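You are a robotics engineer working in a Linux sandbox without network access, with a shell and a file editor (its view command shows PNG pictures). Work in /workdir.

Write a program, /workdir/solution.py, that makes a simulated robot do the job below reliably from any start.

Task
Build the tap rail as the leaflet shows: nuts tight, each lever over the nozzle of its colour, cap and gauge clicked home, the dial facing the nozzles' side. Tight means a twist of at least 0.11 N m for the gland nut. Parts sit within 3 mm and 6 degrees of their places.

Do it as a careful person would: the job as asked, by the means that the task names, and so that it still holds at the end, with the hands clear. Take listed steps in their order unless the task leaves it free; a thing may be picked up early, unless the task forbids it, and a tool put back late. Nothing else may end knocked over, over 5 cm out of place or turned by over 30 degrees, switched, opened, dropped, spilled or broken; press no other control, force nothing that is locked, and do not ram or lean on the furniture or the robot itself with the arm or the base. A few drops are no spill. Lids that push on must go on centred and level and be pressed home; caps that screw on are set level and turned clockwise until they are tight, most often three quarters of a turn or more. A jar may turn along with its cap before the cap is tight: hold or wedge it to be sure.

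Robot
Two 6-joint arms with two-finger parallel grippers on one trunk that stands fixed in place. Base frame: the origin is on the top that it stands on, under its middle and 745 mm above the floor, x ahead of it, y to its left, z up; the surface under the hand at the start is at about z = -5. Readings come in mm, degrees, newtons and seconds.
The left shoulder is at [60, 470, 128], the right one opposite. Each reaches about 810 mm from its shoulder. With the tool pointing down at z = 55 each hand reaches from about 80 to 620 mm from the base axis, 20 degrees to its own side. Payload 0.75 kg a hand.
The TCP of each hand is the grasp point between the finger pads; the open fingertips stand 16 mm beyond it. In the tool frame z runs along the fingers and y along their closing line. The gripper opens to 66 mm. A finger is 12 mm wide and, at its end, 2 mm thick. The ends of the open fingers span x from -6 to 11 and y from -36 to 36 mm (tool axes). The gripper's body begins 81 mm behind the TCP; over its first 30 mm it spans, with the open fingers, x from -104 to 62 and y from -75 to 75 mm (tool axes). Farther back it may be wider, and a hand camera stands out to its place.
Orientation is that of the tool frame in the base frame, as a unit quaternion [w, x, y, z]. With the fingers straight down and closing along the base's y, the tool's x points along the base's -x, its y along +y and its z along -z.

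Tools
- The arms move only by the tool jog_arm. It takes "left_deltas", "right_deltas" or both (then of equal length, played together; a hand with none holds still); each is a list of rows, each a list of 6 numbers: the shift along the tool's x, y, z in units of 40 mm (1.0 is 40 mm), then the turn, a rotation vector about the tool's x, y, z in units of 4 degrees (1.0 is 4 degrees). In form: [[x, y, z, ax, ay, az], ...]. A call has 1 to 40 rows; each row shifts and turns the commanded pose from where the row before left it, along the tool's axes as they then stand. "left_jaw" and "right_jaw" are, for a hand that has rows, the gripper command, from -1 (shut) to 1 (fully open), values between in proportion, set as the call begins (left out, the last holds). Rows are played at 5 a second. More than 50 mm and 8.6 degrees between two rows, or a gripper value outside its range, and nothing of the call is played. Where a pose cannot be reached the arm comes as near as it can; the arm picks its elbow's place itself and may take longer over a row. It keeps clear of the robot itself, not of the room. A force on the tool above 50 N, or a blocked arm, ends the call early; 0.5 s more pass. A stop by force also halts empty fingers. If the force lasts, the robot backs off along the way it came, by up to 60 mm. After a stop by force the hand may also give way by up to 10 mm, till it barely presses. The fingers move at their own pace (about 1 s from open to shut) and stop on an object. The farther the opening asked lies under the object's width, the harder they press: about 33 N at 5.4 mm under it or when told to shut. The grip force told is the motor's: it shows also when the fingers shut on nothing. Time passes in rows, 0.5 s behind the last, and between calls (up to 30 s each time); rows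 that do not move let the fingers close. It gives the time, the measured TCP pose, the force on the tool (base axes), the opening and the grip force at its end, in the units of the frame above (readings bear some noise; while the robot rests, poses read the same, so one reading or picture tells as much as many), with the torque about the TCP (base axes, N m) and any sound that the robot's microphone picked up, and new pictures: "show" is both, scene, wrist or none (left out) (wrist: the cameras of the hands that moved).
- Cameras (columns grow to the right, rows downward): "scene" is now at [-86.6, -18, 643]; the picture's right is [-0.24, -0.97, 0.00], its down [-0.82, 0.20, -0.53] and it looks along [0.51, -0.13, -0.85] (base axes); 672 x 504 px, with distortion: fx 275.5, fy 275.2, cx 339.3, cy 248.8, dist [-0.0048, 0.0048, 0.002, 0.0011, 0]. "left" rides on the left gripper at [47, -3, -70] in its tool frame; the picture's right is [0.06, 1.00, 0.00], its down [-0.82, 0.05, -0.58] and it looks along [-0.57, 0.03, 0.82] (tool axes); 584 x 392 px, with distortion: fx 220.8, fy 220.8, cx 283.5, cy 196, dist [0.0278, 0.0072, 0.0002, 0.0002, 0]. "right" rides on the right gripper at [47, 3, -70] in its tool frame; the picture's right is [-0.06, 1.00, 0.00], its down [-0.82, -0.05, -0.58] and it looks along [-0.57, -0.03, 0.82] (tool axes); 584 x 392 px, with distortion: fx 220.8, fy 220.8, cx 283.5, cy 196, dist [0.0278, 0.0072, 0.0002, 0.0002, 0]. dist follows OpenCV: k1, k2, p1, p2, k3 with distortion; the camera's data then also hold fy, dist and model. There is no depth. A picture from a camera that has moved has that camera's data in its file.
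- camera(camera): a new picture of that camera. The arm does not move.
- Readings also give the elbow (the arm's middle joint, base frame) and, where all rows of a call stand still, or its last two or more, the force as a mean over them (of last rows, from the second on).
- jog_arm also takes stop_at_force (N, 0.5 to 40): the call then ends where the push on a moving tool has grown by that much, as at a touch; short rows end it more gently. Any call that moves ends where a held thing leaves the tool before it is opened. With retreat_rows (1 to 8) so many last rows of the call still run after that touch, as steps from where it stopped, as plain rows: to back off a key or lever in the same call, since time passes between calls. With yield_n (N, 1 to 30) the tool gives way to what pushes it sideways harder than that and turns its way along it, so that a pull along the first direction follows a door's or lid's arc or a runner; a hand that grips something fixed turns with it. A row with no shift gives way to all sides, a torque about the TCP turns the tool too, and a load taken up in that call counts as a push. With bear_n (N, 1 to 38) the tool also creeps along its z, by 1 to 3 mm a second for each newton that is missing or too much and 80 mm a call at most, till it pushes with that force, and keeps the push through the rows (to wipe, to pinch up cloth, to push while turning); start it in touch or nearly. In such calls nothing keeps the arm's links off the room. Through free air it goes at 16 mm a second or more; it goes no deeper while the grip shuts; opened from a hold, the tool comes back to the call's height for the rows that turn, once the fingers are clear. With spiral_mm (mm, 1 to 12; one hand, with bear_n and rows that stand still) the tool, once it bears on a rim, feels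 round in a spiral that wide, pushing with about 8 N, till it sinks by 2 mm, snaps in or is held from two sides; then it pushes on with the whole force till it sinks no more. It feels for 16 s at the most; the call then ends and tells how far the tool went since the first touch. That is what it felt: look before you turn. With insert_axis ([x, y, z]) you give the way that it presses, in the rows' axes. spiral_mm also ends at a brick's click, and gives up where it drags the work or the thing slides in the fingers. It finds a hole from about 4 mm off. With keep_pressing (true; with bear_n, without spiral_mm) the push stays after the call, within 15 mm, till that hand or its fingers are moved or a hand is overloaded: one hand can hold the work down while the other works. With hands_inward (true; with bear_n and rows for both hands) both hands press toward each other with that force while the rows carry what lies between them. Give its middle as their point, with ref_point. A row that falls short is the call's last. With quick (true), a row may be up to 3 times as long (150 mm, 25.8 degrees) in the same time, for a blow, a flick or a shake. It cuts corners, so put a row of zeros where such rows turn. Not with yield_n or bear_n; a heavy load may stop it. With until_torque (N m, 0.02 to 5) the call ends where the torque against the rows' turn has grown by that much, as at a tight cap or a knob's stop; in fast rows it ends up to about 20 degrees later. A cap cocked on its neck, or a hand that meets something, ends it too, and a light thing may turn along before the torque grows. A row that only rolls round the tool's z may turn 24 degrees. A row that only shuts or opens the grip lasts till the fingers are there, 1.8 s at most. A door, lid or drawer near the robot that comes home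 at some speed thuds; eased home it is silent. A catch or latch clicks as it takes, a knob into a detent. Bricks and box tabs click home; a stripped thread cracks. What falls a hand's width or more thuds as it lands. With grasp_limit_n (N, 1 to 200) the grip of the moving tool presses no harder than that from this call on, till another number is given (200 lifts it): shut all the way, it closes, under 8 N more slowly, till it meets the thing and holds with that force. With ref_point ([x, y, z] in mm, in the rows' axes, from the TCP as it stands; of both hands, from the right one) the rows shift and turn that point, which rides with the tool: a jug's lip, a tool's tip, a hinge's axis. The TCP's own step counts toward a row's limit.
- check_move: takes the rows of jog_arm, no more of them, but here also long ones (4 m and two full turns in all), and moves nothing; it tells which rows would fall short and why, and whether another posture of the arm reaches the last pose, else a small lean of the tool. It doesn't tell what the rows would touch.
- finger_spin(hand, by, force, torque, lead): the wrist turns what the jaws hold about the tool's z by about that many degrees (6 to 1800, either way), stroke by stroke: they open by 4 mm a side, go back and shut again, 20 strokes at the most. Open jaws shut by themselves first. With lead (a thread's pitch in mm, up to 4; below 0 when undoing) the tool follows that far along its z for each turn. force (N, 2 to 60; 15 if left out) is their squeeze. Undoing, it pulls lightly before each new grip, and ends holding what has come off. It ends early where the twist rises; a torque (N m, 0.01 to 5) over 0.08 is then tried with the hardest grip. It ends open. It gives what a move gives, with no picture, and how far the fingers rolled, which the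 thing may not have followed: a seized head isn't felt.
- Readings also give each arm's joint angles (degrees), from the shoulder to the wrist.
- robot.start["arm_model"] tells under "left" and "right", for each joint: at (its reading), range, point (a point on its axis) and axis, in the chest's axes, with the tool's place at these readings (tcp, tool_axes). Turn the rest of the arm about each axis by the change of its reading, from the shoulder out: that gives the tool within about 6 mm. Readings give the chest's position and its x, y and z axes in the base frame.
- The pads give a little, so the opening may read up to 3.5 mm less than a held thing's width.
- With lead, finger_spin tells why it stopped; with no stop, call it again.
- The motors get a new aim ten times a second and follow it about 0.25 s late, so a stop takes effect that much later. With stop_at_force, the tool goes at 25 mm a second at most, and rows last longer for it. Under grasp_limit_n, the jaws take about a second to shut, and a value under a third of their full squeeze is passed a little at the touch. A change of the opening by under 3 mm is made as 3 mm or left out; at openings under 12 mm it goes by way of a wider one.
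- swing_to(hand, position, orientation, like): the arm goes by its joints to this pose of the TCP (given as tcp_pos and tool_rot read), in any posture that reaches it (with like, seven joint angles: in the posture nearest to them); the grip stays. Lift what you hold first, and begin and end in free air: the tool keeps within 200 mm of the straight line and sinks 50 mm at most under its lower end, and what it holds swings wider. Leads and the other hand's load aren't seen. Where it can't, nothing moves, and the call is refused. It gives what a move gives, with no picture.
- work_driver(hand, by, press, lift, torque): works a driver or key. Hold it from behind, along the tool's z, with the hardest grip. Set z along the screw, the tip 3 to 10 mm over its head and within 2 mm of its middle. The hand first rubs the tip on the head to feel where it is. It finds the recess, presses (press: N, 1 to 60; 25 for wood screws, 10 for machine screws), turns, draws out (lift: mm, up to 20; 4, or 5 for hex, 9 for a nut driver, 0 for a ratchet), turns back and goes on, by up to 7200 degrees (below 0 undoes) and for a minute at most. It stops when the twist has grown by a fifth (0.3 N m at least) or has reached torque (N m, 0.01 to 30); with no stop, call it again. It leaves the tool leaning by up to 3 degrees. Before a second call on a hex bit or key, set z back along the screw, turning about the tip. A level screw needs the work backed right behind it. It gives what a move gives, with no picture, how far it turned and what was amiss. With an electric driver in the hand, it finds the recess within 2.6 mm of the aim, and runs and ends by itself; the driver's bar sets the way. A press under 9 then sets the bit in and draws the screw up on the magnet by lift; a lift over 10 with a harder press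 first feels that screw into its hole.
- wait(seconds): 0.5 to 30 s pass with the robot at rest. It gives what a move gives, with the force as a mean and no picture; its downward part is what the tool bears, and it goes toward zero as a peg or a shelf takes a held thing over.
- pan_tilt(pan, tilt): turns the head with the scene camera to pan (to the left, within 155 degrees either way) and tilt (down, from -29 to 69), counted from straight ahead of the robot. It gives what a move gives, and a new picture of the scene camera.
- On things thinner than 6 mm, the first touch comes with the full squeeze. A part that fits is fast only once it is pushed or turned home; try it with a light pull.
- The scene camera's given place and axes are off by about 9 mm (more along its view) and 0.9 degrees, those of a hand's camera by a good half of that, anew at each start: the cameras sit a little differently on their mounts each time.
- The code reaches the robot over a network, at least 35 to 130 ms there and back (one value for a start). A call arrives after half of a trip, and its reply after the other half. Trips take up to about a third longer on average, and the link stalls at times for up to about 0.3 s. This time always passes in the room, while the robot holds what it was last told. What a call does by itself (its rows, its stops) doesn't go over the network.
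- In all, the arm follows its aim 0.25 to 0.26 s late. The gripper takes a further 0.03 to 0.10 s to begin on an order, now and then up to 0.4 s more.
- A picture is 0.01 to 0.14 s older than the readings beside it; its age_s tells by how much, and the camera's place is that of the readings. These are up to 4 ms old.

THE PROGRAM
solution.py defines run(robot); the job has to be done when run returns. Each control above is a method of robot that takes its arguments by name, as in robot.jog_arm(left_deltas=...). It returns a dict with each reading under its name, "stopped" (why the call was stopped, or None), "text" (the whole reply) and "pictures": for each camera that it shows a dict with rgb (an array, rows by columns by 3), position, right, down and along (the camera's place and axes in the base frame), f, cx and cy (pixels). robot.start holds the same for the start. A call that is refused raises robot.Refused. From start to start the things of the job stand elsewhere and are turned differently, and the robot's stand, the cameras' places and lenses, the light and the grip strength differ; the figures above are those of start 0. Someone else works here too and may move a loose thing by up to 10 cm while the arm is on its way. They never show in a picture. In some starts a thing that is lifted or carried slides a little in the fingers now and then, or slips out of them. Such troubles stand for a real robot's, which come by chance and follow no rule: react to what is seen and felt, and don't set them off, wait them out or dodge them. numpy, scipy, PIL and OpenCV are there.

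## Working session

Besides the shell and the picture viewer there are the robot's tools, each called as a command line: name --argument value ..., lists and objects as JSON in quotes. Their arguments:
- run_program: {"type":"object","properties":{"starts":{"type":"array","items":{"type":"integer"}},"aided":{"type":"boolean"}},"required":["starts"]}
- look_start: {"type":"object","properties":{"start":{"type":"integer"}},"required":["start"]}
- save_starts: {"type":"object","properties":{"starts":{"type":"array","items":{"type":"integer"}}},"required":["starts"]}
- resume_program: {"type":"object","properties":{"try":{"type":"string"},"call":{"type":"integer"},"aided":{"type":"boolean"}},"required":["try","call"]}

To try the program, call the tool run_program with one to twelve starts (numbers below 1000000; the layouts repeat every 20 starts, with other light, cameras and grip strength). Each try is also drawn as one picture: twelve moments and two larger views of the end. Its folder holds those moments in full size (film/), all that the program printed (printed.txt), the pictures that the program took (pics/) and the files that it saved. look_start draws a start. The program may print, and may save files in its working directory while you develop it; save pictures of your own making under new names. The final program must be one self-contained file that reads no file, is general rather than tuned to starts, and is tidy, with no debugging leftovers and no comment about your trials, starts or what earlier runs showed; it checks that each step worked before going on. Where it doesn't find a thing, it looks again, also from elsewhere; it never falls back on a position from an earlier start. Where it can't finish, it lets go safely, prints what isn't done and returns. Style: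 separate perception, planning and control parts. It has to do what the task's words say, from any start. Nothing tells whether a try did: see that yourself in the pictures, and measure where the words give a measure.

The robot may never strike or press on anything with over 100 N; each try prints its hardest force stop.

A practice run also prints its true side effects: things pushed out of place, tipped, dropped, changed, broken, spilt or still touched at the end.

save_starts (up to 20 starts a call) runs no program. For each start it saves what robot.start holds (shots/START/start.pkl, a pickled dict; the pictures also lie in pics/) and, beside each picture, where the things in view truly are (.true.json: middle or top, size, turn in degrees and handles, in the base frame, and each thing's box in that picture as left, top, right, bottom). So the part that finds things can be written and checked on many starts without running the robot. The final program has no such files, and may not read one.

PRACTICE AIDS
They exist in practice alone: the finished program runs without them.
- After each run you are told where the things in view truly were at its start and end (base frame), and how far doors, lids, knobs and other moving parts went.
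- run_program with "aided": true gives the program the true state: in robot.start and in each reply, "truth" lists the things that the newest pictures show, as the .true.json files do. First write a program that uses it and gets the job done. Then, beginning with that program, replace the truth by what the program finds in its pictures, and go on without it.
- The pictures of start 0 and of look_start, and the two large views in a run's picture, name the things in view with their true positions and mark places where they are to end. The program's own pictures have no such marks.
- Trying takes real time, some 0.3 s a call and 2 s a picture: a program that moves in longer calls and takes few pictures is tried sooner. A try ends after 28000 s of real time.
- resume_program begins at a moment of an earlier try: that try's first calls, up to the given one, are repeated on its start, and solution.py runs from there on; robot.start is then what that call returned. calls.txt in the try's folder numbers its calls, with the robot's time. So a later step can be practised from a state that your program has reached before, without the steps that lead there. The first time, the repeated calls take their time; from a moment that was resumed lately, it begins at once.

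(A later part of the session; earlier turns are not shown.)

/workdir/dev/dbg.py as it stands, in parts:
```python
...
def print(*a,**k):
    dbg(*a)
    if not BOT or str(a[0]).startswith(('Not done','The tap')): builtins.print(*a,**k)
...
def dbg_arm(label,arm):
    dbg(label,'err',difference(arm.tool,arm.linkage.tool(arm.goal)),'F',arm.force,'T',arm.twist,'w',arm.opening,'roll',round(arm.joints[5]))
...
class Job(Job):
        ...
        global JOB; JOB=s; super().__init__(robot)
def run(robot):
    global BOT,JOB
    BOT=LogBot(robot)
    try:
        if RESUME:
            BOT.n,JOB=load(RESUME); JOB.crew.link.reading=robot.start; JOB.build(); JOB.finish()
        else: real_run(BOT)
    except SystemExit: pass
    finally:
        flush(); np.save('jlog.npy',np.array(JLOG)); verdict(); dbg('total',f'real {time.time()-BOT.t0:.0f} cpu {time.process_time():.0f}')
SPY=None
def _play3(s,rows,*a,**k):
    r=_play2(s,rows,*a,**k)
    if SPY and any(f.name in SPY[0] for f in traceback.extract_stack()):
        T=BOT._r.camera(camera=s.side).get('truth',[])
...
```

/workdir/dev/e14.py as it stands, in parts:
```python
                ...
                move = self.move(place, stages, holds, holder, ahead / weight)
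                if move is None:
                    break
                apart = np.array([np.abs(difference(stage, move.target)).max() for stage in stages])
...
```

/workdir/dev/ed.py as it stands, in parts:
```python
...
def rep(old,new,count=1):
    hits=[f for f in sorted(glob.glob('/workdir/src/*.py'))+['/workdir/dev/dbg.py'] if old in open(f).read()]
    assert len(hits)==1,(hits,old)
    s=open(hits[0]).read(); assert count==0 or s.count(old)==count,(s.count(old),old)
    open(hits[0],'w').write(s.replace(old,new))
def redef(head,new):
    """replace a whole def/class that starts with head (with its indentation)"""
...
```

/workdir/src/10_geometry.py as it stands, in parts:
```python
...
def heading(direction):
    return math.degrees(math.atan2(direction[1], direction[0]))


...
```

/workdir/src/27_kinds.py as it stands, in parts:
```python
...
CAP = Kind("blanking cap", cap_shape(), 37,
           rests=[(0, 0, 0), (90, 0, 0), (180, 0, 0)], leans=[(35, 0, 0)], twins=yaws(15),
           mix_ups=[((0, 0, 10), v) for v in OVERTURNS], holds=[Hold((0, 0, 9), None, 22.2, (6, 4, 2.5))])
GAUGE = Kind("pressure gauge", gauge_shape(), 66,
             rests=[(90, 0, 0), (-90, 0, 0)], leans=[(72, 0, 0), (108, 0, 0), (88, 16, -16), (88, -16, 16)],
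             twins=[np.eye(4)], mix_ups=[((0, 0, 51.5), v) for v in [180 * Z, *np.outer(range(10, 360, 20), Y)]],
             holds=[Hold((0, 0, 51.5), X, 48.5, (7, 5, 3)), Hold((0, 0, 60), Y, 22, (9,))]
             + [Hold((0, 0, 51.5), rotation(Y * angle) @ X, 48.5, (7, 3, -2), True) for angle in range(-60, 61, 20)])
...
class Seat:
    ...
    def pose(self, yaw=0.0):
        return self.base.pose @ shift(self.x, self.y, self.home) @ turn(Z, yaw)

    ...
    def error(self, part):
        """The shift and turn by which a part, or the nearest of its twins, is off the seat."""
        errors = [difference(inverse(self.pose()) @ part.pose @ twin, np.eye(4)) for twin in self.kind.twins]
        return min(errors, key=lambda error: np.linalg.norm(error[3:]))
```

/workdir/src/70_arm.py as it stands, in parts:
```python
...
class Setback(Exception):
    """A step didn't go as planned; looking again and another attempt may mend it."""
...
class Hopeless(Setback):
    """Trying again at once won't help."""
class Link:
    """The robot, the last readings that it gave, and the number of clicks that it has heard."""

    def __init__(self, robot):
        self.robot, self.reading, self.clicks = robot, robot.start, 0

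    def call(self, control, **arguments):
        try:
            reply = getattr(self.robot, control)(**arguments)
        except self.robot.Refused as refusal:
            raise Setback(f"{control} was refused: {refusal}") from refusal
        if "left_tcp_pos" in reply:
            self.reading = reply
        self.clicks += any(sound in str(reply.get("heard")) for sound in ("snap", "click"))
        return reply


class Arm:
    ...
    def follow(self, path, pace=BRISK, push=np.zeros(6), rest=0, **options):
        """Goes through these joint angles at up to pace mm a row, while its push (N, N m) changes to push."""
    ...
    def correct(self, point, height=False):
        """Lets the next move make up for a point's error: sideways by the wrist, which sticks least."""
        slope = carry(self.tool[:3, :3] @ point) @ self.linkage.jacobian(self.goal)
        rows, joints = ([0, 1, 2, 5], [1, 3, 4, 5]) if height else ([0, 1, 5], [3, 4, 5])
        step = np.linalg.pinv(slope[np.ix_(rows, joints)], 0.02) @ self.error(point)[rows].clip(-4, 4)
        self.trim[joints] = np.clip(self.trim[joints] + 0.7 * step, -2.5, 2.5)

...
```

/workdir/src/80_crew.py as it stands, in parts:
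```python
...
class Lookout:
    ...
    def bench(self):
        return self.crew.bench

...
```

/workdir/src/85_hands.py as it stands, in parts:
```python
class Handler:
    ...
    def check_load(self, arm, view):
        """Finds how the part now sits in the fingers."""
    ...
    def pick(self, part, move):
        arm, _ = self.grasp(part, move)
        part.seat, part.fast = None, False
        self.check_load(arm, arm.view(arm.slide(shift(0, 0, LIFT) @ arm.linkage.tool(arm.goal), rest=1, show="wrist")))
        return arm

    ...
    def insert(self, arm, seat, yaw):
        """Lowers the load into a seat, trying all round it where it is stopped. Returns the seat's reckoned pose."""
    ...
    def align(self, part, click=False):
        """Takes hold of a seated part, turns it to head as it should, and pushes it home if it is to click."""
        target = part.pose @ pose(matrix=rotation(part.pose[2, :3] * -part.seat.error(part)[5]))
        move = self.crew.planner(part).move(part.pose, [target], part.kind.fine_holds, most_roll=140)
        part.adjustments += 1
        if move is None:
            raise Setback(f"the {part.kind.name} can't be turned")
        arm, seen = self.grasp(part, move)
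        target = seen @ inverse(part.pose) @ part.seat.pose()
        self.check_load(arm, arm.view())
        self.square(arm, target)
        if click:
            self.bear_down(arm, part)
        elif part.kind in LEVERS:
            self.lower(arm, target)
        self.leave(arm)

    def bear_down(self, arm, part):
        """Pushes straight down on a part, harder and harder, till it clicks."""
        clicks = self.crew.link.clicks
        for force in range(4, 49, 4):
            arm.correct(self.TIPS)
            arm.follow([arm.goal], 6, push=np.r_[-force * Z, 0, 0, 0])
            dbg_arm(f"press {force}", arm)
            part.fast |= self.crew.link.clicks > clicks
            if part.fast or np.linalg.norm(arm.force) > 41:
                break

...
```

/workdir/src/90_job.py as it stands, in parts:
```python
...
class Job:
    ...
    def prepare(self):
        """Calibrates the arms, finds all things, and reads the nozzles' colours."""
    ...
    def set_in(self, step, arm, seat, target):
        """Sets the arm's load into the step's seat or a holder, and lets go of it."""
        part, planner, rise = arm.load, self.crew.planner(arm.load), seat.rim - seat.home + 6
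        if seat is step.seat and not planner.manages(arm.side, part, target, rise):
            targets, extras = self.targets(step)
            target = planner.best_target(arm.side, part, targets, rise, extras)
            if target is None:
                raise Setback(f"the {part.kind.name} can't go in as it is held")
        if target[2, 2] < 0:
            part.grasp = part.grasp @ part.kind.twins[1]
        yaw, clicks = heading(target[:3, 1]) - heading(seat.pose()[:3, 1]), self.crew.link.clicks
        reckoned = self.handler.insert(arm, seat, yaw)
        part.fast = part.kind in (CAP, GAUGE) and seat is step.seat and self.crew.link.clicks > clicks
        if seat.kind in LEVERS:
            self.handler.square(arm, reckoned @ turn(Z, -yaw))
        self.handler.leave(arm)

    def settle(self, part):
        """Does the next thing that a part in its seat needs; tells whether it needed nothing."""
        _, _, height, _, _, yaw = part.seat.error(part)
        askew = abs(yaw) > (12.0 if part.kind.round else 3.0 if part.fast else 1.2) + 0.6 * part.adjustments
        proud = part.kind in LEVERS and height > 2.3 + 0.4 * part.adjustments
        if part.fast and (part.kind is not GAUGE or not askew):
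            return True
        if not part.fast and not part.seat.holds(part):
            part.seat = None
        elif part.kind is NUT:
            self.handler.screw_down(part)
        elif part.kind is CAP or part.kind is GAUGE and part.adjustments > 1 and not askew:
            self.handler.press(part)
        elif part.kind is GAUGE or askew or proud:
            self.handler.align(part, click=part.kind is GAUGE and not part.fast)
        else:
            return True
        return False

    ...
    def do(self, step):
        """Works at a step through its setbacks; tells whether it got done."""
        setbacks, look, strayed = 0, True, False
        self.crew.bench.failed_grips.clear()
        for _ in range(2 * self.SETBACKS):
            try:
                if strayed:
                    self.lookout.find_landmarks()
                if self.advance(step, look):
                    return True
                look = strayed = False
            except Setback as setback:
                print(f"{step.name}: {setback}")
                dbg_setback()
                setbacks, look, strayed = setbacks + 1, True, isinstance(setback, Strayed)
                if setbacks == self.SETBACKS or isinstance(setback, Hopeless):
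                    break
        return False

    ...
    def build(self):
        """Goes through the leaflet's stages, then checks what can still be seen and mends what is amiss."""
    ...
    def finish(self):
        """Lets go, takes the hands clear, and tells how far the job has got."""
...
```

```bash
cd /workdir; cat src/55_parts.py; cat src/27_kinds.py
```

```text
def best_views(views, point, count):
    """The nearest of the views that show the surroundings of a point."""
    around = point + 14 * np.array([X, -X, Y, -Y])
    showing = [view for view in views if view.shows(view.project(around)).all()]
    return sorted(showing, key=lambda view: distance(view.eye, point))[:count]


def likeness(tints, hue):
    """How like the hue each tint is, from 0 to 1."""
    depth = np.clip((np.abs(tints) - 0.1) / 0.15, 0, 1)
    return 1 - depth if hue is None else depth * np.exp(-(wrap(np.angle(tints, deg=True) - hue) / 32) ** 2)


def seen_tints(points, views, clutter):
    tints = [np.zeros(1)]
    for view in views:
        pixels = view.project(points)
        tints.append(view.tints(pixels[view.shows(pixels) & ~clutter.hides(points, view.eye, skin=1.5)]))
    return np.concatenate(tints)


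def crowding(pixels, normals, others, other_normals, lengths):
    """How many of the other edges run through each edge point."""
    across, along = (way @ others.T - (way * pixels).sum(1)[:, None] for way in (normals, normals[:, ::-1] * [-1, 1]))
    nearness = np.maximum(1 - (along / 4.5) ** 2 - (across / 2.5) ** 2, 0) * (normals @ other_normals.T) ** 2
    return nearness ** 2 @ lengths / 4.8


Finding = collections.namedtuple("Finding", "kind pose quality merit")


class Scene:
    """Some views of a spot, with the things there that are known already; a loose part must rest on them."""

    def __init__(self, views, known, spot, loose=True):
        self.views, self.solids, self.lines, self.loose = views, known.near(spot, 70), [], loose
        for view in views:
            _, pixels, normals, lengths, _ = visible_outline(self.solids, np.eye(4), view)
            parts = np.linspace(-0.4, 0.4, 5)[:, None, None] * normals[:, ::-1] * [-1, 1] * lengths[:, None]
            self.lines.append(((pixels + parts).reshape(-1, 2), np.tile(normals, (5, 1)), np.tile(lengths / 5, 5)))

    def judge(self, kind, place):
        """How well a part in this pose accounts for the edges and colours that nothing else accounts for."""
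        explained = outline = 1e-6
        for view, lines in zip(self.views, self.lines):
            _, pixels, normals, lengths, polarity = visible_outline(kind.shape, place, view, self.solids)
            if len(pixels):
                offset, trust = view.nearest_edges(pixels, normals, polarity, 1.5)
                lengths = np.minimum(lengths, 5.0)
                own = lengths / np.maximum(crowding(pixels, normals, pixels, normals, lengths), 1)
                own *= np.clip(1 - crowding(pixels, normals, *lines), 0, 1)
                explained += own @ (trust * np.clip(2 - 1.4 * np.abs(offset), 0, 1))
                outline += own.sum()
        colour = likeness(seen_tints(apply(place, kind.core), self.views, self.solids), kind.hue).mean()
        quality = explained / outline + 0.3 * (colour - 0.7)
        quality -= self.unrest(kind, place) if self.loose else 0
        return Finding(kind, place, quality, (quality - 0.3) * outline)

    def unrest(self, kind, place):
        """How unlikely it is that a part lies so: sunk in or afloat, leaning, or free to topple."""
        middle = apply(place, kind.core).mean(0)
        points = apply(place, kind.shape.points) - middle
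        gap = self.solids.clearance(middle + points).min()
        lean = angle_between(place[2, :3], kind.settled(place)[2, :3])
        tips = [rotation(10 * yaw[:3, 0]) for yaw in yaws(45) if lean > 5]
        fall = max((self.solids.clearance(middle + points @ tip).min() - gap for tip in tips), default=0)
        return 0.04 * max(abs(gap) - 2.5, 0) + 0.045 * min(lean / 6, 1) + 0.1 * np.clip(fall - 0.3, 0, 0.6)

    def fitted(self, kind, start, tipping):
        prior = spread([6, 6, 4, tipping, tipping, 15])
        return self.judge(kind, fit(kind.shape, self.views, start, prior, (5, 4, 3, 2.5, 2, 1.5), self.solids).pose)

    def refine(self, kind, starts):
        """The best fit from any of these poses, lying freely or flat."""
        findings = []
        for start in starts:
            flat = kind.settled(start)
            findings.append(self.fitted(kind, start, 0.4 if angle_between(start[2, :3], flat[2, :3]) < 1 else 12))
        best = max(findings, key=lambda finding: finding.merit)
        findings += [self.fitted(kind, kind.settled(best.pose), 0.4), self.fitted(kind, best.pose, 12)]
        return max(findings, key=lambda finding: finding.merit)

    def unmix(self, found):
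        """The finding, or a better one among the poses that look much the same."""
        for _ in range(3):
            starts = [found.pose @ pose(pivot, rotation(v)) @ pose(np.negative(pivot)) for pivot, v in found.kind.mix_ups]
            starts += [pose(3.5 * way) @ found.pose for way in (X, -X, Y, -Y)]
            other = self.refine(found.kind, starts)
            gain, found = other.merit - found.merit, max(found, other, key=lambda finding: finding.merit)
            if gain < 15 or found.merit < 0:
                break
        return found


def find_part(kind, views, spot, known, hunches=()):
    """The best fit of a part of this kind that lies, any way up, near a spot on the table."""
    reach = 16 + 0.55 * kind.radius
    shifts, starts = np.vstack([grid(reach, reach, 3.5) + floor * Z for floor in (0, BOARD_TOP)]), list(hunches)
    for attitude in kind.rests + kind.leans:
        step = 360 if kind.round and abs(attitude[2, 2]) > 0.99 else 15 if kind.radius > 22 else 30
        places = [kind.standing(yaw @ attitude, spot) for yaw in yaws(step)]
        starts += likely_places(kind.shape, views, places, shifts, 4 if attitude is kind.rests[0] else 2)
    scene = Scene(views, known, spot)
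    return scene.unmix(scene.refine(kind, starts))


def identify(kinds, views, spot, known):
    """The finding of whichever of these kinds lies at a spot on the table, or None."""
    views = best_views(views, spot + 18 * Z, 3)
    tints = seen_tints(spot + grid(24, 24, 3) + 18 * Z, views[:1], known.near(spot, 70))
    shares = {kind: likeness(tints, kind.hue).mean() for kind in kinds}
    likely = [kind for kind in kinds if views and (kind is GAUGE or shares[kind] > 0.02)
              and shares[kind] == max(shares[other] for other in kinds if other.shape is kind.shape)]
    findings = [find_part(kind, views, spot, known) for kind in likely]
    dbg("identify", spot, [(f.kind.name[:3], f.quality, round(f.merit)) for f in findings])
    return max((f for f in findings if f.quality > 0.48 and f.merit > 88), key=lambda f: f.merit, default=None)


class Traces:
    """The edges and colours in some views that belong to no known thing, laid onto the table."""

    HEIGHT = 20

    def __init__(self, views, bench):
        self.spots = apply(bench.frame, grid(340, 660, 6)) + self.HEIGHT * Z
        self.tree, self.views, self.marks = cKDTree(self.spots), views, []
        self.seen, self.tried = np.zeros(len(self.spots)), np.zeros(len(self.spots), bool)
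        known = bench.obstacles()
        for view in views:
            edges, lattice = view.edges(1), np.argwhere(~view.covered[::2, ::2])[:, ::-1] * 2
            sharp, coloured = edges.contrast > 4.5, lattice[np.abs(view.tints(lattice)) > 0.35]
            pixels = np.vstack([np.argwhere(sharp)[:, ::-1], coloured, view.centre])
            ends, on_boards = (view.on_plane(pixels, bench.table + z + 4) for z in (0, BOARD_TOP))
            for board in bench.boards.values():
                inside = np.all(np.abs(apply(inverse(board.pose), on_boards)[:, :2]) < (88, 98), axis=1)
                ends[inside] = on_boards[inside]
            bare = ~known.hides(ends, view.eye, skin=-3.5)
            self.marks.append((ends[bare], np.r_[edges.direction[sharp], np.zeros(len(coloured) + 1)][bare]))
            self.seen += view.shows(view.project(self.spots)) * view.sharpness(self.spots)

    def strongest(self):
        """The untried spot with the most marks around it, and their amount; a straight line hardly counts."""
        sums = np.zeros((3, len(self.spots)))
        for view, (ends, directions) in zip(self.views, self.marks):
            marks = ends + (view.eye - ends) * ((self.spots[0, 2] - ends[:, 2:]) / (view.eye[2] - ends[:, 2:]))
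            pairs = self.tree.sparse_distance_matrix(cKDTree(marks), 32, output_type="ndarray")
            size = view.sharpness(marks) * np.linalg.norm(marks - view.eye, axis=1) / view.focal[0] / 3
            weight, direction = size[pairs["j"]] * (1 - (pairs["v"] / 32) ** 2), directions[pairs["j"]]
            sums += [np.bincount(pairs["i"], weight * v, len(self.spots)) for v in (1, direction.real, direction.imag)]
        amount = (sums[0] - 0.9 * np.hypot(*sums[1:])) * ~self.tried / (self.seen + 0.5)
        best = amount.argmax()
        self.tried |= np.linalg.norm(self.spots - self.spots[best], axis=1) < 22
        return self.spots[best] - self.HEIGHT * Z, amount[best]

    def explain(self, part):
        solid = Shape().add(part.shape, part.pose)
        for k, (view, (ends, directions)) in enumerate(zip(self.views, self.marks)):
            bare = ~solid.hides(ends, view.eye, skin=-4.5)
            self.marks[k] = ends[bare], directions[bare]


def refind(part, view, bench):
    """The finding of a loose part that should still be about where it was."""
    kind, middle = part.kind, part.middle
    place, flat = bench.grounded(kind, part.pose), bench.grounded(kind, kind.settled(part.pose))
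    tipping = 0.5 if angle_between(place[2, :3], flat[2, :3]) < 2 else 5
    scene, lever = Scene([view], bench.obstacles(part), middle), carry(middle - part.pose[:3, 3])
    shifts = np.array([pose(3 * way) for way in (0 * X, X, -X, Y, -Y)])
    turned = [pose(middle, rotation(Z * angle)) @ pose(-middle) @ place for angle in (0, -10, 10)]
    if kind is PLUG:
        turned += [place @ turn(Z, angle) for angle in (-60, -30, 30, 60, 90)]
    best = None
    for starts, tip, spin in (shifts @ place, tipping, 2), (turned, tipping, 20), (shifts @ flat, 0.5, 2):
        prior = lever.T @ spread([5, 5, 1, tip, tip, spin]) @ lever
        fits = [fit(part.shape, [view], start, prior, NEAR, scene.solids) for start in starts]
        found = max((scene.judge(kind, each.pose) for each in fits), key=lambda finding: finding.merit)
        if best is None or found.merit > best.merit + 0.04 * abs(best.merit) + 4:
            best = found
    return best


def find_seated(part, views, bench):
    """The finding of a part that should be in its seat, but may be turned or stand proud."""
    seat, best = part.seat, None
    scene, yaw = Scene(views, bench.obstacles(part), part.middle, loose=False), seat.error(part)[5]
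    spins = range(0, 180, 20) if part.kind is PLUG else [0] if part.kind.round else [0, -8, 8, -20, 20]
    prior = spread([0.7, 0.7, *((2, 3) if part.kind in LEVERS else (1, 1.5)), 1.5, 12], seat.pose())
    for height in np.arange(0, seat.rim - seat.home + 2, 5.5):
        starts = [shift(0, 0, height) @ seat.pose(yaw + spin) @ seat.droop for spin in spins]
        fits = [fit(part.shape, views, start, prior, NEAR, scene.solids) for start in starts]
        found = max((scene.judge(part.kind, each.pose) for each in fits), key=lambda finding: finding.merit)
        if best is None or found.merit > 1.2 * max(best.merit, 0) + 12:
            best = found
    return best


def squared_up(grasp, hold):
    """The grasp after the closing pads have centred the part and turned it square to them."""
    closing = grasp[1, :3]
    wanted = unit(closing * [1, 1, 0]) if hold.closing is None else hold.closing * np.sign(closing @ hold.closing)
    grasp = grasp @ pose(hold.point, alignment(wanted, closing)) @ pose(np.negative(hold.point))
    return shift(0, -apply(grasp, hold.point)[1], 0) @ grasp


def find_in_hand(part, view):
    """The finding of a held part in a view whose camera is placed in the tool's frame."""
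    point = apply(part.grasp, part.hold.point)
    scene, lever = Scene([view], Shape(), point, loose=False), carry(point - part.grasp[:3, 3])
    doubt = np.diag([2.0, 0.4, 2.0, 0.6, 4.0, 0.6]) ** 2
    if part.hold.closing is None:
        doubt[3:, 3:] += 8.0 ** 2 * np.outer(part.grasp[:3, 2], part.grasp[:3, 2])
    slides, best = (-4, 0, 4), None
    slid = itertools.product(slides, [0], slides, [0], (-12, 0, 12), [0])
    cocked = itertools.product(slides, [0], slides, (-20, 20), (-15, 0, 15), [0])
    for steps, looseness, enough in ([[0] * 6], 0, 0.7), (slid, 0, 0.48), (cocked, 5, 0):
        prior = lever.T @ np.linalg.inv(doubt + np.diag([0, 0, 0, looseness, 0, looseness]) ** 2) @ lever
        for step in steps:
            start = nudge(pose(point), step) @ pose(-point) @ part.grasp
            found = scene.judge(part.kind, fit(part.shape, [view], start, prior, WIDE[1:]).pose)
            if best is None or found.merit > 1.15 * best.merit + 10 + 4 * looseness:
                best = found
        if best.quality > enough:
            break
    return best


def nozzle_colours(views, rail):
    """The kinds of lever that go with the coloured collars of the nozzles, from the spigot's end on."""
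    known = Shape().add(RAIL, rail.pose)
    collar = [(8.1 * math.cos(angle), -18, 19.5 + 8.1 * math.sin(angle)) for angle in np.linspace(0.3, 2.84, 9)]
    tints = [seen_tints(apply(rail.pose @ shift(x, 0, 0), collar), views, known) for x in BOSSES]
    dbg("colours", [[likeness(t, kind.hue).mean() for kind in LEVERS] for t in tints])
    return max(itertools.permutations(LEVERS),
               key=lambda kinds: sum(likeness(seen, kind.hue).mean() for seen, kind in zip(tints, kinds)))


# Where a part can be pinched: a closing line of None is any line across its axis. The depths say
# how far the fingertips may reach beyond the point, the best first. A rough hold only serves to
# carry the part to another place on the table.
Hold = collections.namedtuple("Hold", "point closing width depths rough", defaults=[False])


class Kind:
    """A sort of part.

    hue is that of its colour (None for grey). rests are the turns in which it lies on a level
    floor, the most useful first, and leans those in which it may lean on something. In its twin
    poses it is the same as before; after one of its mix_ups, each a pivot and a turn, it only
    looks much the same.
    """

    def __init__(self, name, shape, hue, rests, leans, twins, mix_ups, holds):
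        self.name, self.shape, self.hue, self.twins, self.holds = name, shape, hue, twins, holds
        self.rests, self.leans = ([pose(matrix=rotation(v)) for v in turns] for turns in (rests, leans))
        self.round, self.fine_holds = holds[0].closing is None, [hold for hold in holds if not hold.rough]
        self.middle = (shape.points.min(0) + shape.points.max(0)) / 2
        self.radius = np.linalg.norm(shape.points - self.middle, axis=1).max()
        self.mix_ups = mix_ups + [(self.middle, 25 * axis) for axis in (X, -X, Y, -Y)]
        lattice = self.middle + np.array(list(itertools.product(range(-39, 40, 3), repeat=3)))
        core = lattice[shape.clearance(lattice) < -2]
        self.core = core[::1 + 2 * (len(core) // 400)]

    def standing(self, attitude, spot):
        """The pose with that attitude whose bulk is over spot and whose lowest point is level with it."""
        turned = pose(matrix=attitude[:3, :3])
        foot = np.r_[apply(turned, self.core).mean(0)[:2], apply(turned, self.shape.points)[:, 2].min()]
        return pose(spot - foot) @ turned

    def attitudes(self, place):
        """The rests with each side down that there is; a round part keeps down the side that it has."""
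        spins = [turn(Z, 90 - heading(place[2, :3]))] if self.round else self.twins
        return [rest @ spin for rest in self.rests for spin in spins]

    def settled(self, place):
        """The pose tipped about its middle into the nearest of the rests."""
        nearest = max((attitude[2, :3] for attitude in self.attitudes(place)), key=place[2, :3].dot)
        return place @ pose(self.middle, alignment(nearest, place[2, :3])) @ pose(-self.middle)


def yaws(step):
    return [turn(Z, angle) for angle in range(0, 360, step)]


def lever_kind(colour, hue):
    return Kind(f"{colour} lever", LEVER, hue,
                rests=[(0, 0, 0), (4, 90, 4)], leans=[(18, 0, 0), (-18, 0, 0), (0, 35, 0), (0, -35, 0)],
                twins=[np.eye(4), shift(0, 0, 14) @ turn(Y, 180)],
                mix_ups=[((0, -18, 7), v) for v in (180 * Z, 90 * Y, 50 * Y, -50 * Y)],
                holds=[Hold((0, 0, 7), X, 19.9, (5.5, 3.5, 2)), Hold((0, -29, 7), X, 12.6, (5.5, 3), True),
                       Hold((0, -14, 7), Z, 14, (6, 3), True), Hold((0, -18, 7), Y, 55.6, (4, 2), True)])


RAIL, LEVER = rail_shape(), lever_shape()
OVERTURNS = [180 * X, 90 * X, -90 * X, 90 * Y, -90 * Y]
PLUG = Kind("taper plug", plug_shape(), 63,
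            rests=[(0, 0, 0), (86.5, 0, 0)], leans=[(62, 0, 0), (105, 0, 0)], twins=yaws(180),
            mix_ups=[((0, 0, 24), v) for v in (180 * X, 30 * Z, 60 * Z, 90 * Z, 120 * Z, 150 * Z)],
            holds=[Hold((0, 0, 36), None, 12, (9, 7, 5, 3.5)), Hold((0, 0, 18), None, 20, (7, 4), True),
                   Hold((0, 0, 27.5), Z, 55, (4, 2), True)])
NUT = Kind("gland nut", nut_shape(), None,
           rests=[(0, 0, 0), (90, 0, 0), (180, 0, 0)], leans=[(27, 0, 0), (55, 0, 0)], twins=yaws(15),
           mix_ups=[((0, 0, 7), 180 * X)], holds=[Hold((0, 0, 7), None, 36, (5.5, 3.5, 2))])
CAP = Kind("blanking cap", cap_shape(), 37,
           rests=[(0, 0, 0), (90, 0, 0), (180, 0, 0)], leans=[(35, 0, 0)], twins=yaws(15),
           mix_ups=[((0, 0, 10), v) for v in OVERTURNS], holds=[Hold((0, 0, 9), None, 22.2, (6, 4, 2.5))])
GAUGE = Kind("pressure gauge", gauge_shape(), 66,
             rests=[(90, 0, 0), (-90, 0, 0)], leans=[(72, 0, 0), (108, 0, 0), (88, 16, -16), (88, -16, 16)],
             twins=[np.eye(4)], mix_ups=[((0, 0, 51.5), v) for v in [180 * Z, *np.outer(range(10, 360, 20), Y)]],
             holds=[Hold((0, 0, 51.5), X, 48.5, (7, 5, 3)), Hold((0, 0, 60), Y, 22, (9,))]
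             + [Hold((0, 0, 51.5), rotation(Y * angle) @ X, 48.5, (7, 3, -2), True) for angle in range(-60, 61, 20)])
LEVERS = [lever_kind("red", 7), lever_kind("yellow", 80), lever_kind("blue", -125)]
KIT = collections.Counter([PLUG, NUT] * len(BOSSES) + LEVERS + [CAP, GAUGE])


class Part:
    """A part and its pose. While it is held it has a hold, and a grasp: its pose in the tool's frame."""

    def __init__(self, kind, place):
        self.kind, self.shape, self.pose = kind, kind.shape, place
        self.grasp, self.hold, self.seat = None, None, None
        self.fast, self.adjustments, self.sunk = False, 0, 0.0

    @property
    def middle(self):
        return apply(self.pose, self.kind.core).mean(0)


class Seat:
    """A place on a landmark that takes a part from above.

    A part that is more than its play off the middle is stopped at the height rim; else it sinks to home.
    """

    def __init__(self, kind, base, x, y, rim, home, play):
        self.kind, self.base, self.x, self.y, self.rim, self.home, self.play = kind, base, x, y, rim, home, play
        self.droop = shift(0, 0.7, 0.7) @ turn(X, 5.3) if kind in LEVERS else np.eye(4)

    def pose(self, yaw=0.0):
        return self.base.pose @ shift(self.x, self.y, self.home) @ turn(Z, yaw)

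    def holds(self, part):
        """Whether a part is down in the seat, and upright."""
        error = self.error(part)
        return error[2] < 3.5 and np.linalg.norm(error[3:5]) < 9

    def error(self, part):
        """The shift and turn by which a part, or the nearest of its twins, is off the seat."""
        errors = [difference(inverse(self.pose()) @ part.pose @ twin, np.eye(4)) for twin in self.kind.twins]
        return min(errors, key=lambda error: np.linalg.norm(error[3:]))
```

```bash
cd /workdir/dev; ./S 32 70 130 150; echo; ./S 32 70 310 322; echo; ./S 32 70 545 560
```

```text
139 hop 0 0.97
142   ! jog_arm right hand out of reach, approached as far as the arm can: row 4 (row 4: joint 5 at its end (1 is at the shoulder); short by 14.0 mm and 0.0 degrees)
142 plug of the blue tap: a pose is out of the right arm's reach
142 SETBACK _play < _play2 < _play3 < follow < slide < withdraw < leave < set_in < bring < advance < do
145   ! jog_arm right hand out of reach, approached as far as the arm can: row 3 (row 3: joint 5 at its end (1 is at the shoulder); short by 15.0 mm and 0.0 degrees)
145 plug of the blue tap: a pose is out of the right arm's reach
145 SETBACK _play < _play2 < _play3 < follow < slide < withdraw < free_hand < advance < do
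147 base s 0.63 1422 [-0.2 -0.6 -0.2 -0.2 -0.1 -0.1]
147 inspect taper plug q 0.90 131 [1.0 1.0 -1.0 -0.1 -0.4 -1.0] yaw34 tilt1 T[-1.9 -0.8 2.0] yaw-145 tilt0
147 sits taper plug [-0.6 -0.4 -0.3 0.2 0.6 -1.0]
147 ===== nut of the red tap, tight real 532 cpu 113 sim 383.4
147 MOVE gland nut [117.1 205.9 8.4] left hold (0 0 7) tilts 14 10 open 52 to [295.7 25.0 42.8] seat cost 0.82 cpu 113
150 locate gland nut q 0.77 169 [-2.0 -0.8 -1.7 0.8 -0.1 0.1] yaw-94 tilt24 T[0.9 2.0 2.4] yaw-165 tilt24

311 base s 0.68 2104 [-0.7 -0.2 0.0 -0.2 -0.2 0.0]
311 inspect gland nut q 0.74 101 [0.1 -0.5 -3.2 -1.4 -0.3 -0.3] yaw-145 tilt1 T[-1.2 -0.4 0.2] yaw166 tilt0
311 sits gland nut [0.1 0.4 -2.0 1.2 -0.3 0.7]
311 ===== nut of the blue tap, tight real 785 cpu 118 sim 654.2
311 MOVE gland nut [187.4 346.4 9.7] left hold (0 0 7) tilts 11 15 open 52 to [186.7 -49.8 42.8] seat cost 1.00 cpu 118
315 locate gland nut q 0.73 131 [0.9 -2.1 -2.0 -4.8 -3.8 0.3] yaw-105 tilt31 T[1.1 1.2 2.6] yaw-74 tilt27
316   ! jog_arm left hand out of reach, approached as far as the arm can: row 4 (row 4: the arm would meet the robot's body; short by 6.0 mm and 1.0 degrees)
316 nut of the blue tap, tight: a pose is out of the left arm's reach
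316 SETBACK _play < _play2 < _play3 < follow < slide < reach < grasp < pick < bring < advance < do
316 MOVE gland nut [187.9 344.8 7.4] left hold (0 0 7) tilts 15 25 open 44 to [186.7 -49.8 42.8] seat cost 4.91 cpu 119
318 locate gland nut q 0.77 148 [-0.2 1.5 1.4 2.0 1.1 -0.0] yaw-104 tilt29 T[1.2 -0.1 1.1] yaw-74 tilt27
319 locate gland nut q 0.62 115 [0.3 -1.1 0.2 -4.2 -3.1 0.2] yaw-106 tilt34 T[1.2 0.6 1.2] yaw-74 tilt27

546 locate pressure gauge q 0.84 264 [-1.4 -3.5 -1.0 0.6 0.3 -0.9] yaw-149 tilt91 T[-0.3 0.3 1.9] yaw-148 tilt90
547 locate pressure gauge q 1.00 309 [0.9 -1.2 -2.2 0.1 0.1 0.4] yaw-148 tilt91 T[-0.9 1.7 4.0] yaw-148 tilt90
553 reached err [1.3 -0.1 -0.0 0.5 -0.8 -0.9] F [-1.0 -0.6 19.7] T -0.01 w 65.80 roll -29
555 CHANGED tap rail parts board [305.0 -306.0 8.0] -81.00 0 -> [296.0 -308.0 8.0] -82.00 0
555 in hand pressure gauge q 0.86 234 [0.4 0.7 -1.9 -0.5 1.8 0.4] yaw-148 tilt91 T[-0.3 0.6 2.4] yaw-148 tilt88
556 in hand pressure gauge q 0.88 253 [-1.1 0.1 0.9 -0.2 -2.5 0.2] yaw-145 tilt2 T[1.5 -4.3 2.4] yaw-143 tilt2
557 in hand pressure gauge q 0.89 257 [0.1 -0.0 -0.1 -0.1 -0.1 -0.1] yaw-145 tilt1 T[0.8 -4.6 2.2] yaw-144 tilt1
```

```bash
cd /workdir; cat src/00_head.py; grep -n "TIGHT" src/*.py | head -3; cat dev/ed.py; cat dev/build.sh; cat src/60_paths.py src/65_grips.py
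```

```text
import collections
import contextlib
import copy
import itertools
import math

import cv2
import numpy as np
from scipy.spatial import cKDTree
from scipy.spatial.transform import Rotation
src/25_models.py:12:THREAD_PITCH, NUT_DOWN, TIGHT = 1.0, 46.0, 0.27
src/85_hands.py:307:                tight = arm.twist >= TIGHT or sum(twists[-4:]) >= 4 * 0.8 * TIGHT
import glob
def rep(old,new,count=1):
    hits=[f for f in sorted(glob.glob('/workdir/src/*.py'))+['/workdir/dev/dbg.py'] if old in open(f).read()]
    assert len(hits)==1,(hits,old)
    s=open(hits[0]).read(); assert count==0 or s.count(old)==count,(s.count(old),old)
    open(hits[0],'w').write(s.replace(old,new))
def redef(head,new):
    """replace a whole def/class that starts with head (with its indentation)"""
    hits=[f for f in sorted(glob.glob('/workdir/src/*.py')) if '\n'+head in open(f).read()]
    assert len(hits)==1,(hits,head)
    L=open(hits[0]).read().split('\n'); ii=[i for i,l in enumerate(L) if l.startswith(head)]; assert len(ii)==1,(ii,head)
    i=ii[0]; ind=len(head)-len(head.lstrip()); j=i+1; last=i
    while j<len(L) and (not L[j].strip() or len(L[j])-len(L[j].lstrip())>ind):
        if L[j].strip(): last=j
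        j+=1
    if new.strip(): L[i:last+1]=new.strip('\n').split('\n')
    else: L[i:j]=[] if j<len(L) else ['']
    open(hits[0],'w').write('\n'.join(L).rstrip('\n')+'\n')
#!/bin/sh
# build.sh [extra dev files]
cd /workdir; cat src/*.py > solution.py
for f in "$@"; do cat dev/$f >> solution.py; done
python -c "import ast;ast.parse(open('/workdir/solution.py').read())" && wc -l solution.py


# ----------------------------------------------------------------------------
# Planning: free ways for an arm, places to look from, and grasps.
# ----------------------------------------------------------------------------

def straight_path(linkage, joints, tool):
    start = linkage.tool(joints)
    step = difference(tool, start)
    count = math.ceil(max(np.linalg.norm(step[:3]) / 8, np.linalg.norm(step[3:]) / 4, 1))
    return [linkage.joints(nudge(start, step * (k + 1) / count)) for k in range(count)]


def polar(linkage, joints):
    """A posture as waist angle, the wrist's reach and height, and the hand's three angles."""
    wrist = linkage.frames(joints)[4][:3, 3] - linkage.shoulder
    return np.array([joints[0], math.hypot(*wrist[:2]), wrist[2], joints[3], joints[[1, 2, 4]].sum(), joints[5]])


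def from_polar(linkage, values):
    waist, reach, height, forearm, pitch, roll = values
    height = min(height, 430)
    reach = np.clip(reach, 140, math.sqrt(594 ** 2 - height ** 2))
    wrist = linkage.shoulder + rotation(Z * waist) @ (reach, 0, height)
    _, shoulder, elbow = linkage.joints(pose(wrist - Z * linkage.HAND, DOWN))[:3]
    return np.array([waist, shoulder, elbow, forearm, np.clip(pitch - shoulder - elbow, 14, 120), roll])


class Space:
    """The room that is left for one arm, with its fingers at some opening and what they hold."""

    # How far a way may rise, and draw in toward the arm's shoulder.
    DETOURS = [(0, 0), (25, 0), (55, 0), (90, 0), (90, 110), (140, 60), (140, 200), (200, 200)]

    def __init__(self, linkage, obstacles, opening, load=np.zeros((0, 3))):
        self.linkage, self.obstacles = linkage, obstacles
        self.balls = np.vstack([hand_balls(opening), np.c_[load, np.zeros(len(load))]])

    def gaps(self, joints):
        frames = self.linkage.frames(joints)
        hand = apply(frames[-1] @ shift(0, 0, self.linkage.HAND), self.balls[:, :3])
        forearm = apply(frames[3], np.outer([130, 190, 250], Z))
        elbow = apply(frames[1], (0, 0, 300))
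        return self.obstacles.clearance(np.vstack([hand, forearm, elbow])) - np.r_[self.balls[:, 3], 35, 35, 40, 25]

    def gap(self, joints):
        return float(self.gaps(joints).min())

    def detours(self, a, b):
        """The corners of ways between two polar postures: the usual ones, the lowest first, then some at random."""
        for turned, (rise, inward) in itertools.product((0.5, 0, 1), self.DETOURS):
            up, over = (np.r_[p[0], max(p[1] - inward, min(p[1], 260)), max(a[2], b[2]) + rise, p[3:]]
                        if rise else p for p in (a, b))
            yield [a, up, np.r_[(up + over)[:3] / 2, (a + turned * (b - a))[3:]], over, b]
        chance = np.random.default_rng(0)
        for size in np.linspace(0.4, 1.5, 200):
            steps = size * chance.uniform([-15, -80, 0, 0, -15, 0], [15, 110, 100, 0, 15, 0], (3, 6))
            yield [a, *(steps + [a, (a + b) / 2, b]), b]

    def route(self, start, end, margin=18.0):
        """A way from one posture to another that keeps clear, or one that nearly does, or None."""
        first, last = min(self.gap(start), margin) - 1, min(self.gap(end), margin) - 1
        best, best_lack = None, margin / 2
        for corners in self.detours(polar(self.linkage, start), polar(self.linkage, end)):
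            path = []
            for p, q in zip(corners, corners[1:]):
                count = math.ceil(np.abs((q - p) / [2.5, 18, 12, 7, 5, 12]).max())
                path += [from_polar(self.linkage, p + (q - p) * (k + 1) / count) for k in range(count)]
            path[-1:] = [end]
            index, lack = np.arange(len(path)), 0.0
            wanted = np.minimum(np.minimum(first + 4 * (index + 1), last + 4 * index[::-1]), margin)
            for want, joints in zip(wanted, path):
                lack = max(lack, want - self.gap(joints))
                if lack >= best_lack:
                    break
            if lack < best_lack:
                best, best_lack = path, lack - 1
            if best_lack <= 0:
                break
        return best


def viewpoint(mount, target, yaw, away, lean=(0, 0), dip=14.0):
    """The tool pose whose camera, away mm from target, sees it dip degrees off the tool's axis."""
    matrix = rotation(np.r_[lean, 0]) @ rotation(Z * yaw) @ DOWN
    sight = matrix @ (-math.sin(math.radians(dip)), 0, math.cos(math.radians(dip)))
    return pose(target - away * sight - matrix @ mount[:3, 3], matrix)


STANDOFF, LIFT, HOVER = 70.0, 60.0, 16.0

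# A grip has the tool's poses in the part's frame at the depths that are possible, the best first.
Grip = collections.namedtuple("Grip", "hold tools")
Move = collections.namedtuple("Move", "side hold tool opening target seat cost")


def pinch(point, closing, approach, depth):
    """The tool's pose whose fingertips reach by depth beyond a point."""
    axes = np.c_[np.cross(closing, approach), closing, approach]
    return pose(point + axes @ (-PAD_X, 0, depth - FINGERTIP), axes)


def grips_from_above(shape, holds, up):
    """The grips in which the fingers meet the part only at the hold; up is in the part's frame."""
    result = []
    for hold in holds:
        balls = hand_balls(hold.width + 1)
        closings, spins = [X], [turn(Z, heading(up) + angle) for angle in range(0, 360, 15)]
        if hold.closing is not None:
            closings, spins = [hold.closing, -hold.closing], [np.eye(4)]
        for closing, angle in itertools.product(closings, range(0, 360, 5)):
            approach = rotation(closing * angle) @ (Z if closing[1] else Y)
            tools = [pinch(hold.point, closing, approach, depth) for depth in hold.depths]
            tools = [tool for tool in tools if (shape.clearance(apply(tool, balls[:, :3])) - balls[:, 3]).min() > -1]
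            result += [Grip(hold, spin @ np.array(tools)) for spin in spins
                       if tools and up @ spin[:3, :3] @ approach < -0.5 and abs(up @ spin[:3, :3] @ closing) < 0.65]
    return result


class Planner:
    """Chooses the arm and the grip that take a part to a pose, by way of other places if need be."""

    def __init__(self, kind, bench, obstacles):
        self.kind, self.bench, self.obstacles = kind, bench, obstacles
        self.linkages = {side: Linkage(side) for side in obstacles}
        self.spaces, self.squeezes = {}, {}

    def strain(self, side, tools, rise):
        """The cost of each pose, endless where the arm can't reach it, or back off or rise from it."""
        linkage = self.linkages[side]
        poses = tools, tools @ shift(0, 0, -STANDOFF), shift(0, 0, rise) @ tools
        margin = np.min([linkage.margin(linkage.joints(each)) for each in poses], axis=0)
        tilt, gaze = (np.degrees(np.arccos(np.clip(-tools[..., 2, :3] @ axis, -1, 1))) for axis in (Z, HAND_GAZE))
        cost = ((10 - margin).clip(0) / 6) ** 2 + ((gaze - 78).clip(0) / 6) ** 2
        cost += (tilt / 25) ** 2 + (4 * tools[..., 2, 1]) ** 2
        for failed in self.bench.failed_grips:
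            cost += 3 * (np.abs(tools - failed) < [0.4, 0.4, 0.4, 30]).all((-2, -1))
        return np.where(margin > 0.5, cost, np.inf)

    def awkwardness(self, grips):
        """The cost of each grip itself: a second choice of hold, or one that hides the gauge's stem from the camera."""
        eyes = [apply(grip.tools[0], HAND_EYE) for grip in grips]
        blind = [self.kind is GAUGE and GAUGE.shape.hides(np.array([(8.0, 0, 8)]), eye)[0] for eye in eyes]
        return 4.0 * np.array(blind) + [2.0 * (grip.hold is not self.kind.holds[0]) for grip in grips]

    def squeeze(self, side, tool, opening):
        """The cost of the hand's nearness to other things on its way in to a pose, endless if it touches."""
        key = side, opening, np.rint(tool * [40, 40, 40, 2]).astype(int).tobytes()
        if key not in self.squeezes:
            if key[:2] not in self.spaces:
                self.spaces[key[:2]] = Space(self.linkages[side], self.obstacles[side], opening)
            space, cost = self.spaces[key[:2]], 0.0
            for back in 0, 8, 22, 45, STANDOFF:
                gaps = space.gaps(space.linkage.joints(tool @ shift(0, 0, -back)))
                cost += np.inf if gaps.min() < 0.7 else ((4 - gaps).clip(0) ** 2).sum() / 80
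                if cost == np.inf:
                    break
            self.squeezes[key] = cost
        return self.squeezes[key]

    def entry(self, side, tool, hold):
        """The cost and the opening with which the fingers best come down around a hold."""
        for extra, penalty in (16, 0), (8, 1.5):
            opening = min(hold.width + extra, FULL_OPENING)
            cost = self.squeeze(side, tool, opening) + penalty
            if cost < np.inf:
                break
        return cost, opening

    def move(self, place, targets, holds, seat=None, extras=0.0, most_roll=360.0):
        """The best move from place to any of the targets, each of which has its extra cost, or None."""
        grips = grips_from_above(self.kind.shape, holds, place[2, :3])
        if not grips or not len(targets):
            return None
        tools, costs = np.array([grip.tools[0] for grip in grips]), []
        starts, ends = place @ tools, np.array(targets)[:, None] @ tools
        rise = LIFT if seat is None else seat.rim + HOVER - seat.home
        for side, linkage in self.linkages.items():
            roll = np.abs(linkage.joints(ends)[..., 5] - linkage.joints(starts)[:, 5])
            costs.append(self.strain(side, starts, LIFT) + 1.5 * self.strain(side, ends, rise)
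                         + np.where(roll < most_roll, roll / 600, np.inf)
                         + self.awkwardness(grips) + np.reshape(extras, (-1, 1)))
        costs, moves = np.array(costs), []
        for index in zip(*np.unravel_index(np.argsort(costs, axis=None)[:20000], costs.shape)):
            if len(moves) == 60 or costs[index] >= min((move.cost for move in moves), default=np.inf):
                break
            side, target, grip = list(self.linkages)[index[0]], targets[index[1]], grips[index[2]]
            for rank, tool in enumerate(grip.tools):
                cost, opening = self.entry(side, place @ tool, grip.hold)
                if cost < np.inf:
                    cost += self.squeeze(side, shift(0, 0, 1) @ target @ tool, grip.hold.width + 10)
                if cost < np.inf:
                    moves.append(Move(side, grip.hold, tool, opening, target, seat, costs[index] + cost + 1.2 * rank))
                    break
        return min(moves, key=lambda move: move.cost, default=None)

    def manages(self, side, part, target, rise):
        """Whether the arm can lower the part, as it holds it, onto a pose from so far above."""
        linkage, tool = self.linkages[side], target @ inverse(part.grasp)
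        joints = linkage.joints(np.array([shift(0, 0, 4) @ tool, shift(0, 0, rise) @ tool]))
        gap = Space(linkage, self.obstacles[side], part.hold.width + 5).gap(joints[0])
        return linkage.margin(joints).min() > -2.5 and gap > -1

    def best_target(self, side, part, targets, rise, extras=0.0):
        """The target that the arm best reaches with the part as it holds it, or None."""
        costs = self.strain(side, np.reshape(targets, (-1, 4, 4)) @ inverse(part.grasp), rise) + extras
        return next((targets[k] for k in np.argsort(costs)
                     if costs[k] < np.inf and self.manages(side, part, targets[k], rise)), None)

    def free_spots(self, near):
        """Some level spots with room around them: those that both arms reach best, and those nearest to a point."""
        floor = apply(self.bench.frame, grid(240, 440, 20))
        spots = np.vstack([floor, floor + BOARD_TOP * Z])
        obstacles = next(iter(self.obstacles.values()))
        for offset in grid(42, 42, 14):
            if np.linalg.norm(offset) < self.kind.radius + 8:
                spots = spots[obstacles.clearance(spots + offset - 2 * Z) < 0]
            spots = spots[obstacles.clearance(spots + offset + 7 * Z) > 6.5]
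        spots = spots[obstacles.clearance(spots + 170 * Z) > 100]
        reach = np.max([np.linalg.norm(spots - linkage.shoulder, axis=1) for linkage in self.linkages.values()], axis=0)
        chosen = []
        for order, count in (reach, 7), (np.linalg.norm(spots - near, axis=1), 10):
            for spot in spots[np.argsort(order)]:
                if len(chosen) < count and all(distance(spot, other) > 55 for other in chosen):
                    chosen.append(spot)
        return chosen

    def stages(self, place):
        """Groups of poses in which the part can be left for a while, each with its seat if it needs one."""
        if self.kind is GAUGE:
            x, y, _, _, top = HOLDERS["right"][0]
            holder = Seat(GAUGE, self.bench.boards["right"], x, y, top, BOARD_TOP, 1.0)
            yield [holder.pose(yaw) for yaw in range(0, 360, 10)], holder
        spots = self.free_spots(place[:3, 3])
        for attitude in self.kind.attitudes(place) if spots else []:
            yield [self.kind.standing(yaw @ attitude, spot) for spot in spots for yaw in yaws(30)], None

    def outlook(self, stages, targets, extras):
        """Roughly what it costs to go on to any of the targets from each of a group of stages."""
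        grips = grips_from_above(self.kind.shape, self.kind.fine_holds, stages[0][2, :3])
        tools, costs = np.reshape([grip.tools[0] for grip in grips], (-1, 4, 4)), []
        for side in self.linkages:
            starts, ends = (self.strain(side, np.array(places)[:, None] @ tools, LIFT) for places in (stages, targets))
            ends = (1.5 * ends + np.reshape(extras, (-1, 1))).min(0)
            costs.append((starts + ends + self.awkwardness(grips)).min(1, initial=30))
        return np.min(costs, axis=0)

    def first_move(self, place, targets, seat, extras):
        """The first of the moves that bring the part into its seat, or None."""
        best = self._chain(place, (targets, seat, extras), 0)
        for stops, limit in (1, 14), (2, 19):
            if best is None or best.cost > limit:
                moves = best, self._chain(place, (targets, seat, extras), stops)
                best = min(filter(None, moves), key=lambda move: move.cost, default=None)
        return best

    def _chain(self, place, goal, stops):
        """The first move of the best way with so many stops, with the cost of the whole way."""
        (targets, seat, extras), moves = goal, []
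        if not stops:
            return self.move(place, targets, self.kind.fine_holds, seat, extras)
        groups = list(self.stages(place))
        for _ in range(stops if groups else 0):
            aheads = [self.outlook(stages, targets, extras) for stages, _ in groups]
            targets, extras = [stage for stages, _ in groups for stage in stages], np.concatenate(aheads)
        for k, (stages, holder) in enumerate(groups):
            (holds, weight), ahead = (self.kind.fine_holds, 0.8) if holder else (self.kind.holds, 0.5), aheads[k]
            for _ in range(8 // stops):
                move = self.move(place, stages, holds, holder, ahead / weight)
                if move is None or any(other.cost < weight * move.cost + 3 * stops + 3 for other in moves):
                    break
                apart = np.array([np.abs(difference(stage, move.target)).max() for stage in stages])
                onward = self._chain(move.target, goal, stops - 1)
                if onward is not None:
                    moves.append(move._replace(cost=weight * move.cost - ahead[apart.argmin()] + onward.cost + 3))
                ahead[apart < 50] = np.inf
        return min(moves, key=lambda move: move.cost, default=None)
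```

```bash
cd /workdir/dev; cat > /tmp/e1.py <<'EOF'
from ed import *
rep('''"""The robot, the last readings that it gave, and the number of clicks that it has heard."""''','''"""The robot, the last readings that it gave, and whether it has heard a click."""''')
rep("self.robot, self.reading, self.clicks = robot, robot.start, 0","self.robot, self.reading, self.clicked = robot, robot.start, False")
rep("self.clicks += any(","self.clicked |= any(")
rep("""        part.seat, part.fast = None, False
        self.check_load(""","""        part.seat, part.fast, self.crew.link.clicked = None, False, False
        self.check_load(""")
redef("    def bear_down(",'''
    def bear_down(self, arm):
        """Pushes straight down, harder and harder, till a click is heard."""
        for force in range(4, 49, 4):
            if self.crew.link.clicked or np.linalg.norm(arm.force) > 41:
                break
            arm.correct(self.TIPS)
            arm.follow([arm.goal], 6, push=np.r_[-force * Z, 0, 0, 0])
            dbg_arm(f"press {force}", arm)
''')
rep("self.bear_down(arm, part)","self.bear_down(arm)",2)
rep('''        if move is None:
            raise Setback(f"the {part.kind.name} can't be pressed")''','''        if move is None or part.adjustments > 6:
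            raise Hopeless(f"the {part.kind.name} can't be pressed home")''')
rep('''        yaw, clicks = heading(target[:3, 1]) - heading(seat.pose()[:3, 1]), self.crew.link.clicks
        reckoned = self.handler.insert(arm, seat, yaw)
        part.fast = part.kind in (CAP, GAUGE) and seat is step.seat and self.crew.link.clicks > clicks
''','''        yaw = heading(target[:3, 1]) - heading(seat.pose()[:3, 1])
        reckoned = self.handler.insert(arm, seat, yaw)
''')
rep('''        _, _, height, _, _, yaw = part.seat.error(part)
''','''        part.fast |= part.kind in (CAP, GAUGE) and self.crew.link.clicked
        _, _, height, _, _, yaw = part.seat.error(part)
''')
rep('''        self.crew.bench.failed_grips.clear()
''','''        self.crew.bench.failed_grips, self.crew.link.clicked = [], False
''')
redef("def run(",'''
def run(robot):
    job = Job(robot)
    try:
        for _ in range(3):
            try:
                job.prepare()
                break
            except Setback as setback:
                print(f"looking around: {setback}")
        job.build()
    finally:
        job.finish()
''')
EOF
PYTHONPATH=. python3 /tmp/e1.py; sh build.sh dbg.py; python names.py; grep -n clicks ../src/*.py
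```

```text
2723 solution.py
unused globals {'os'}
```

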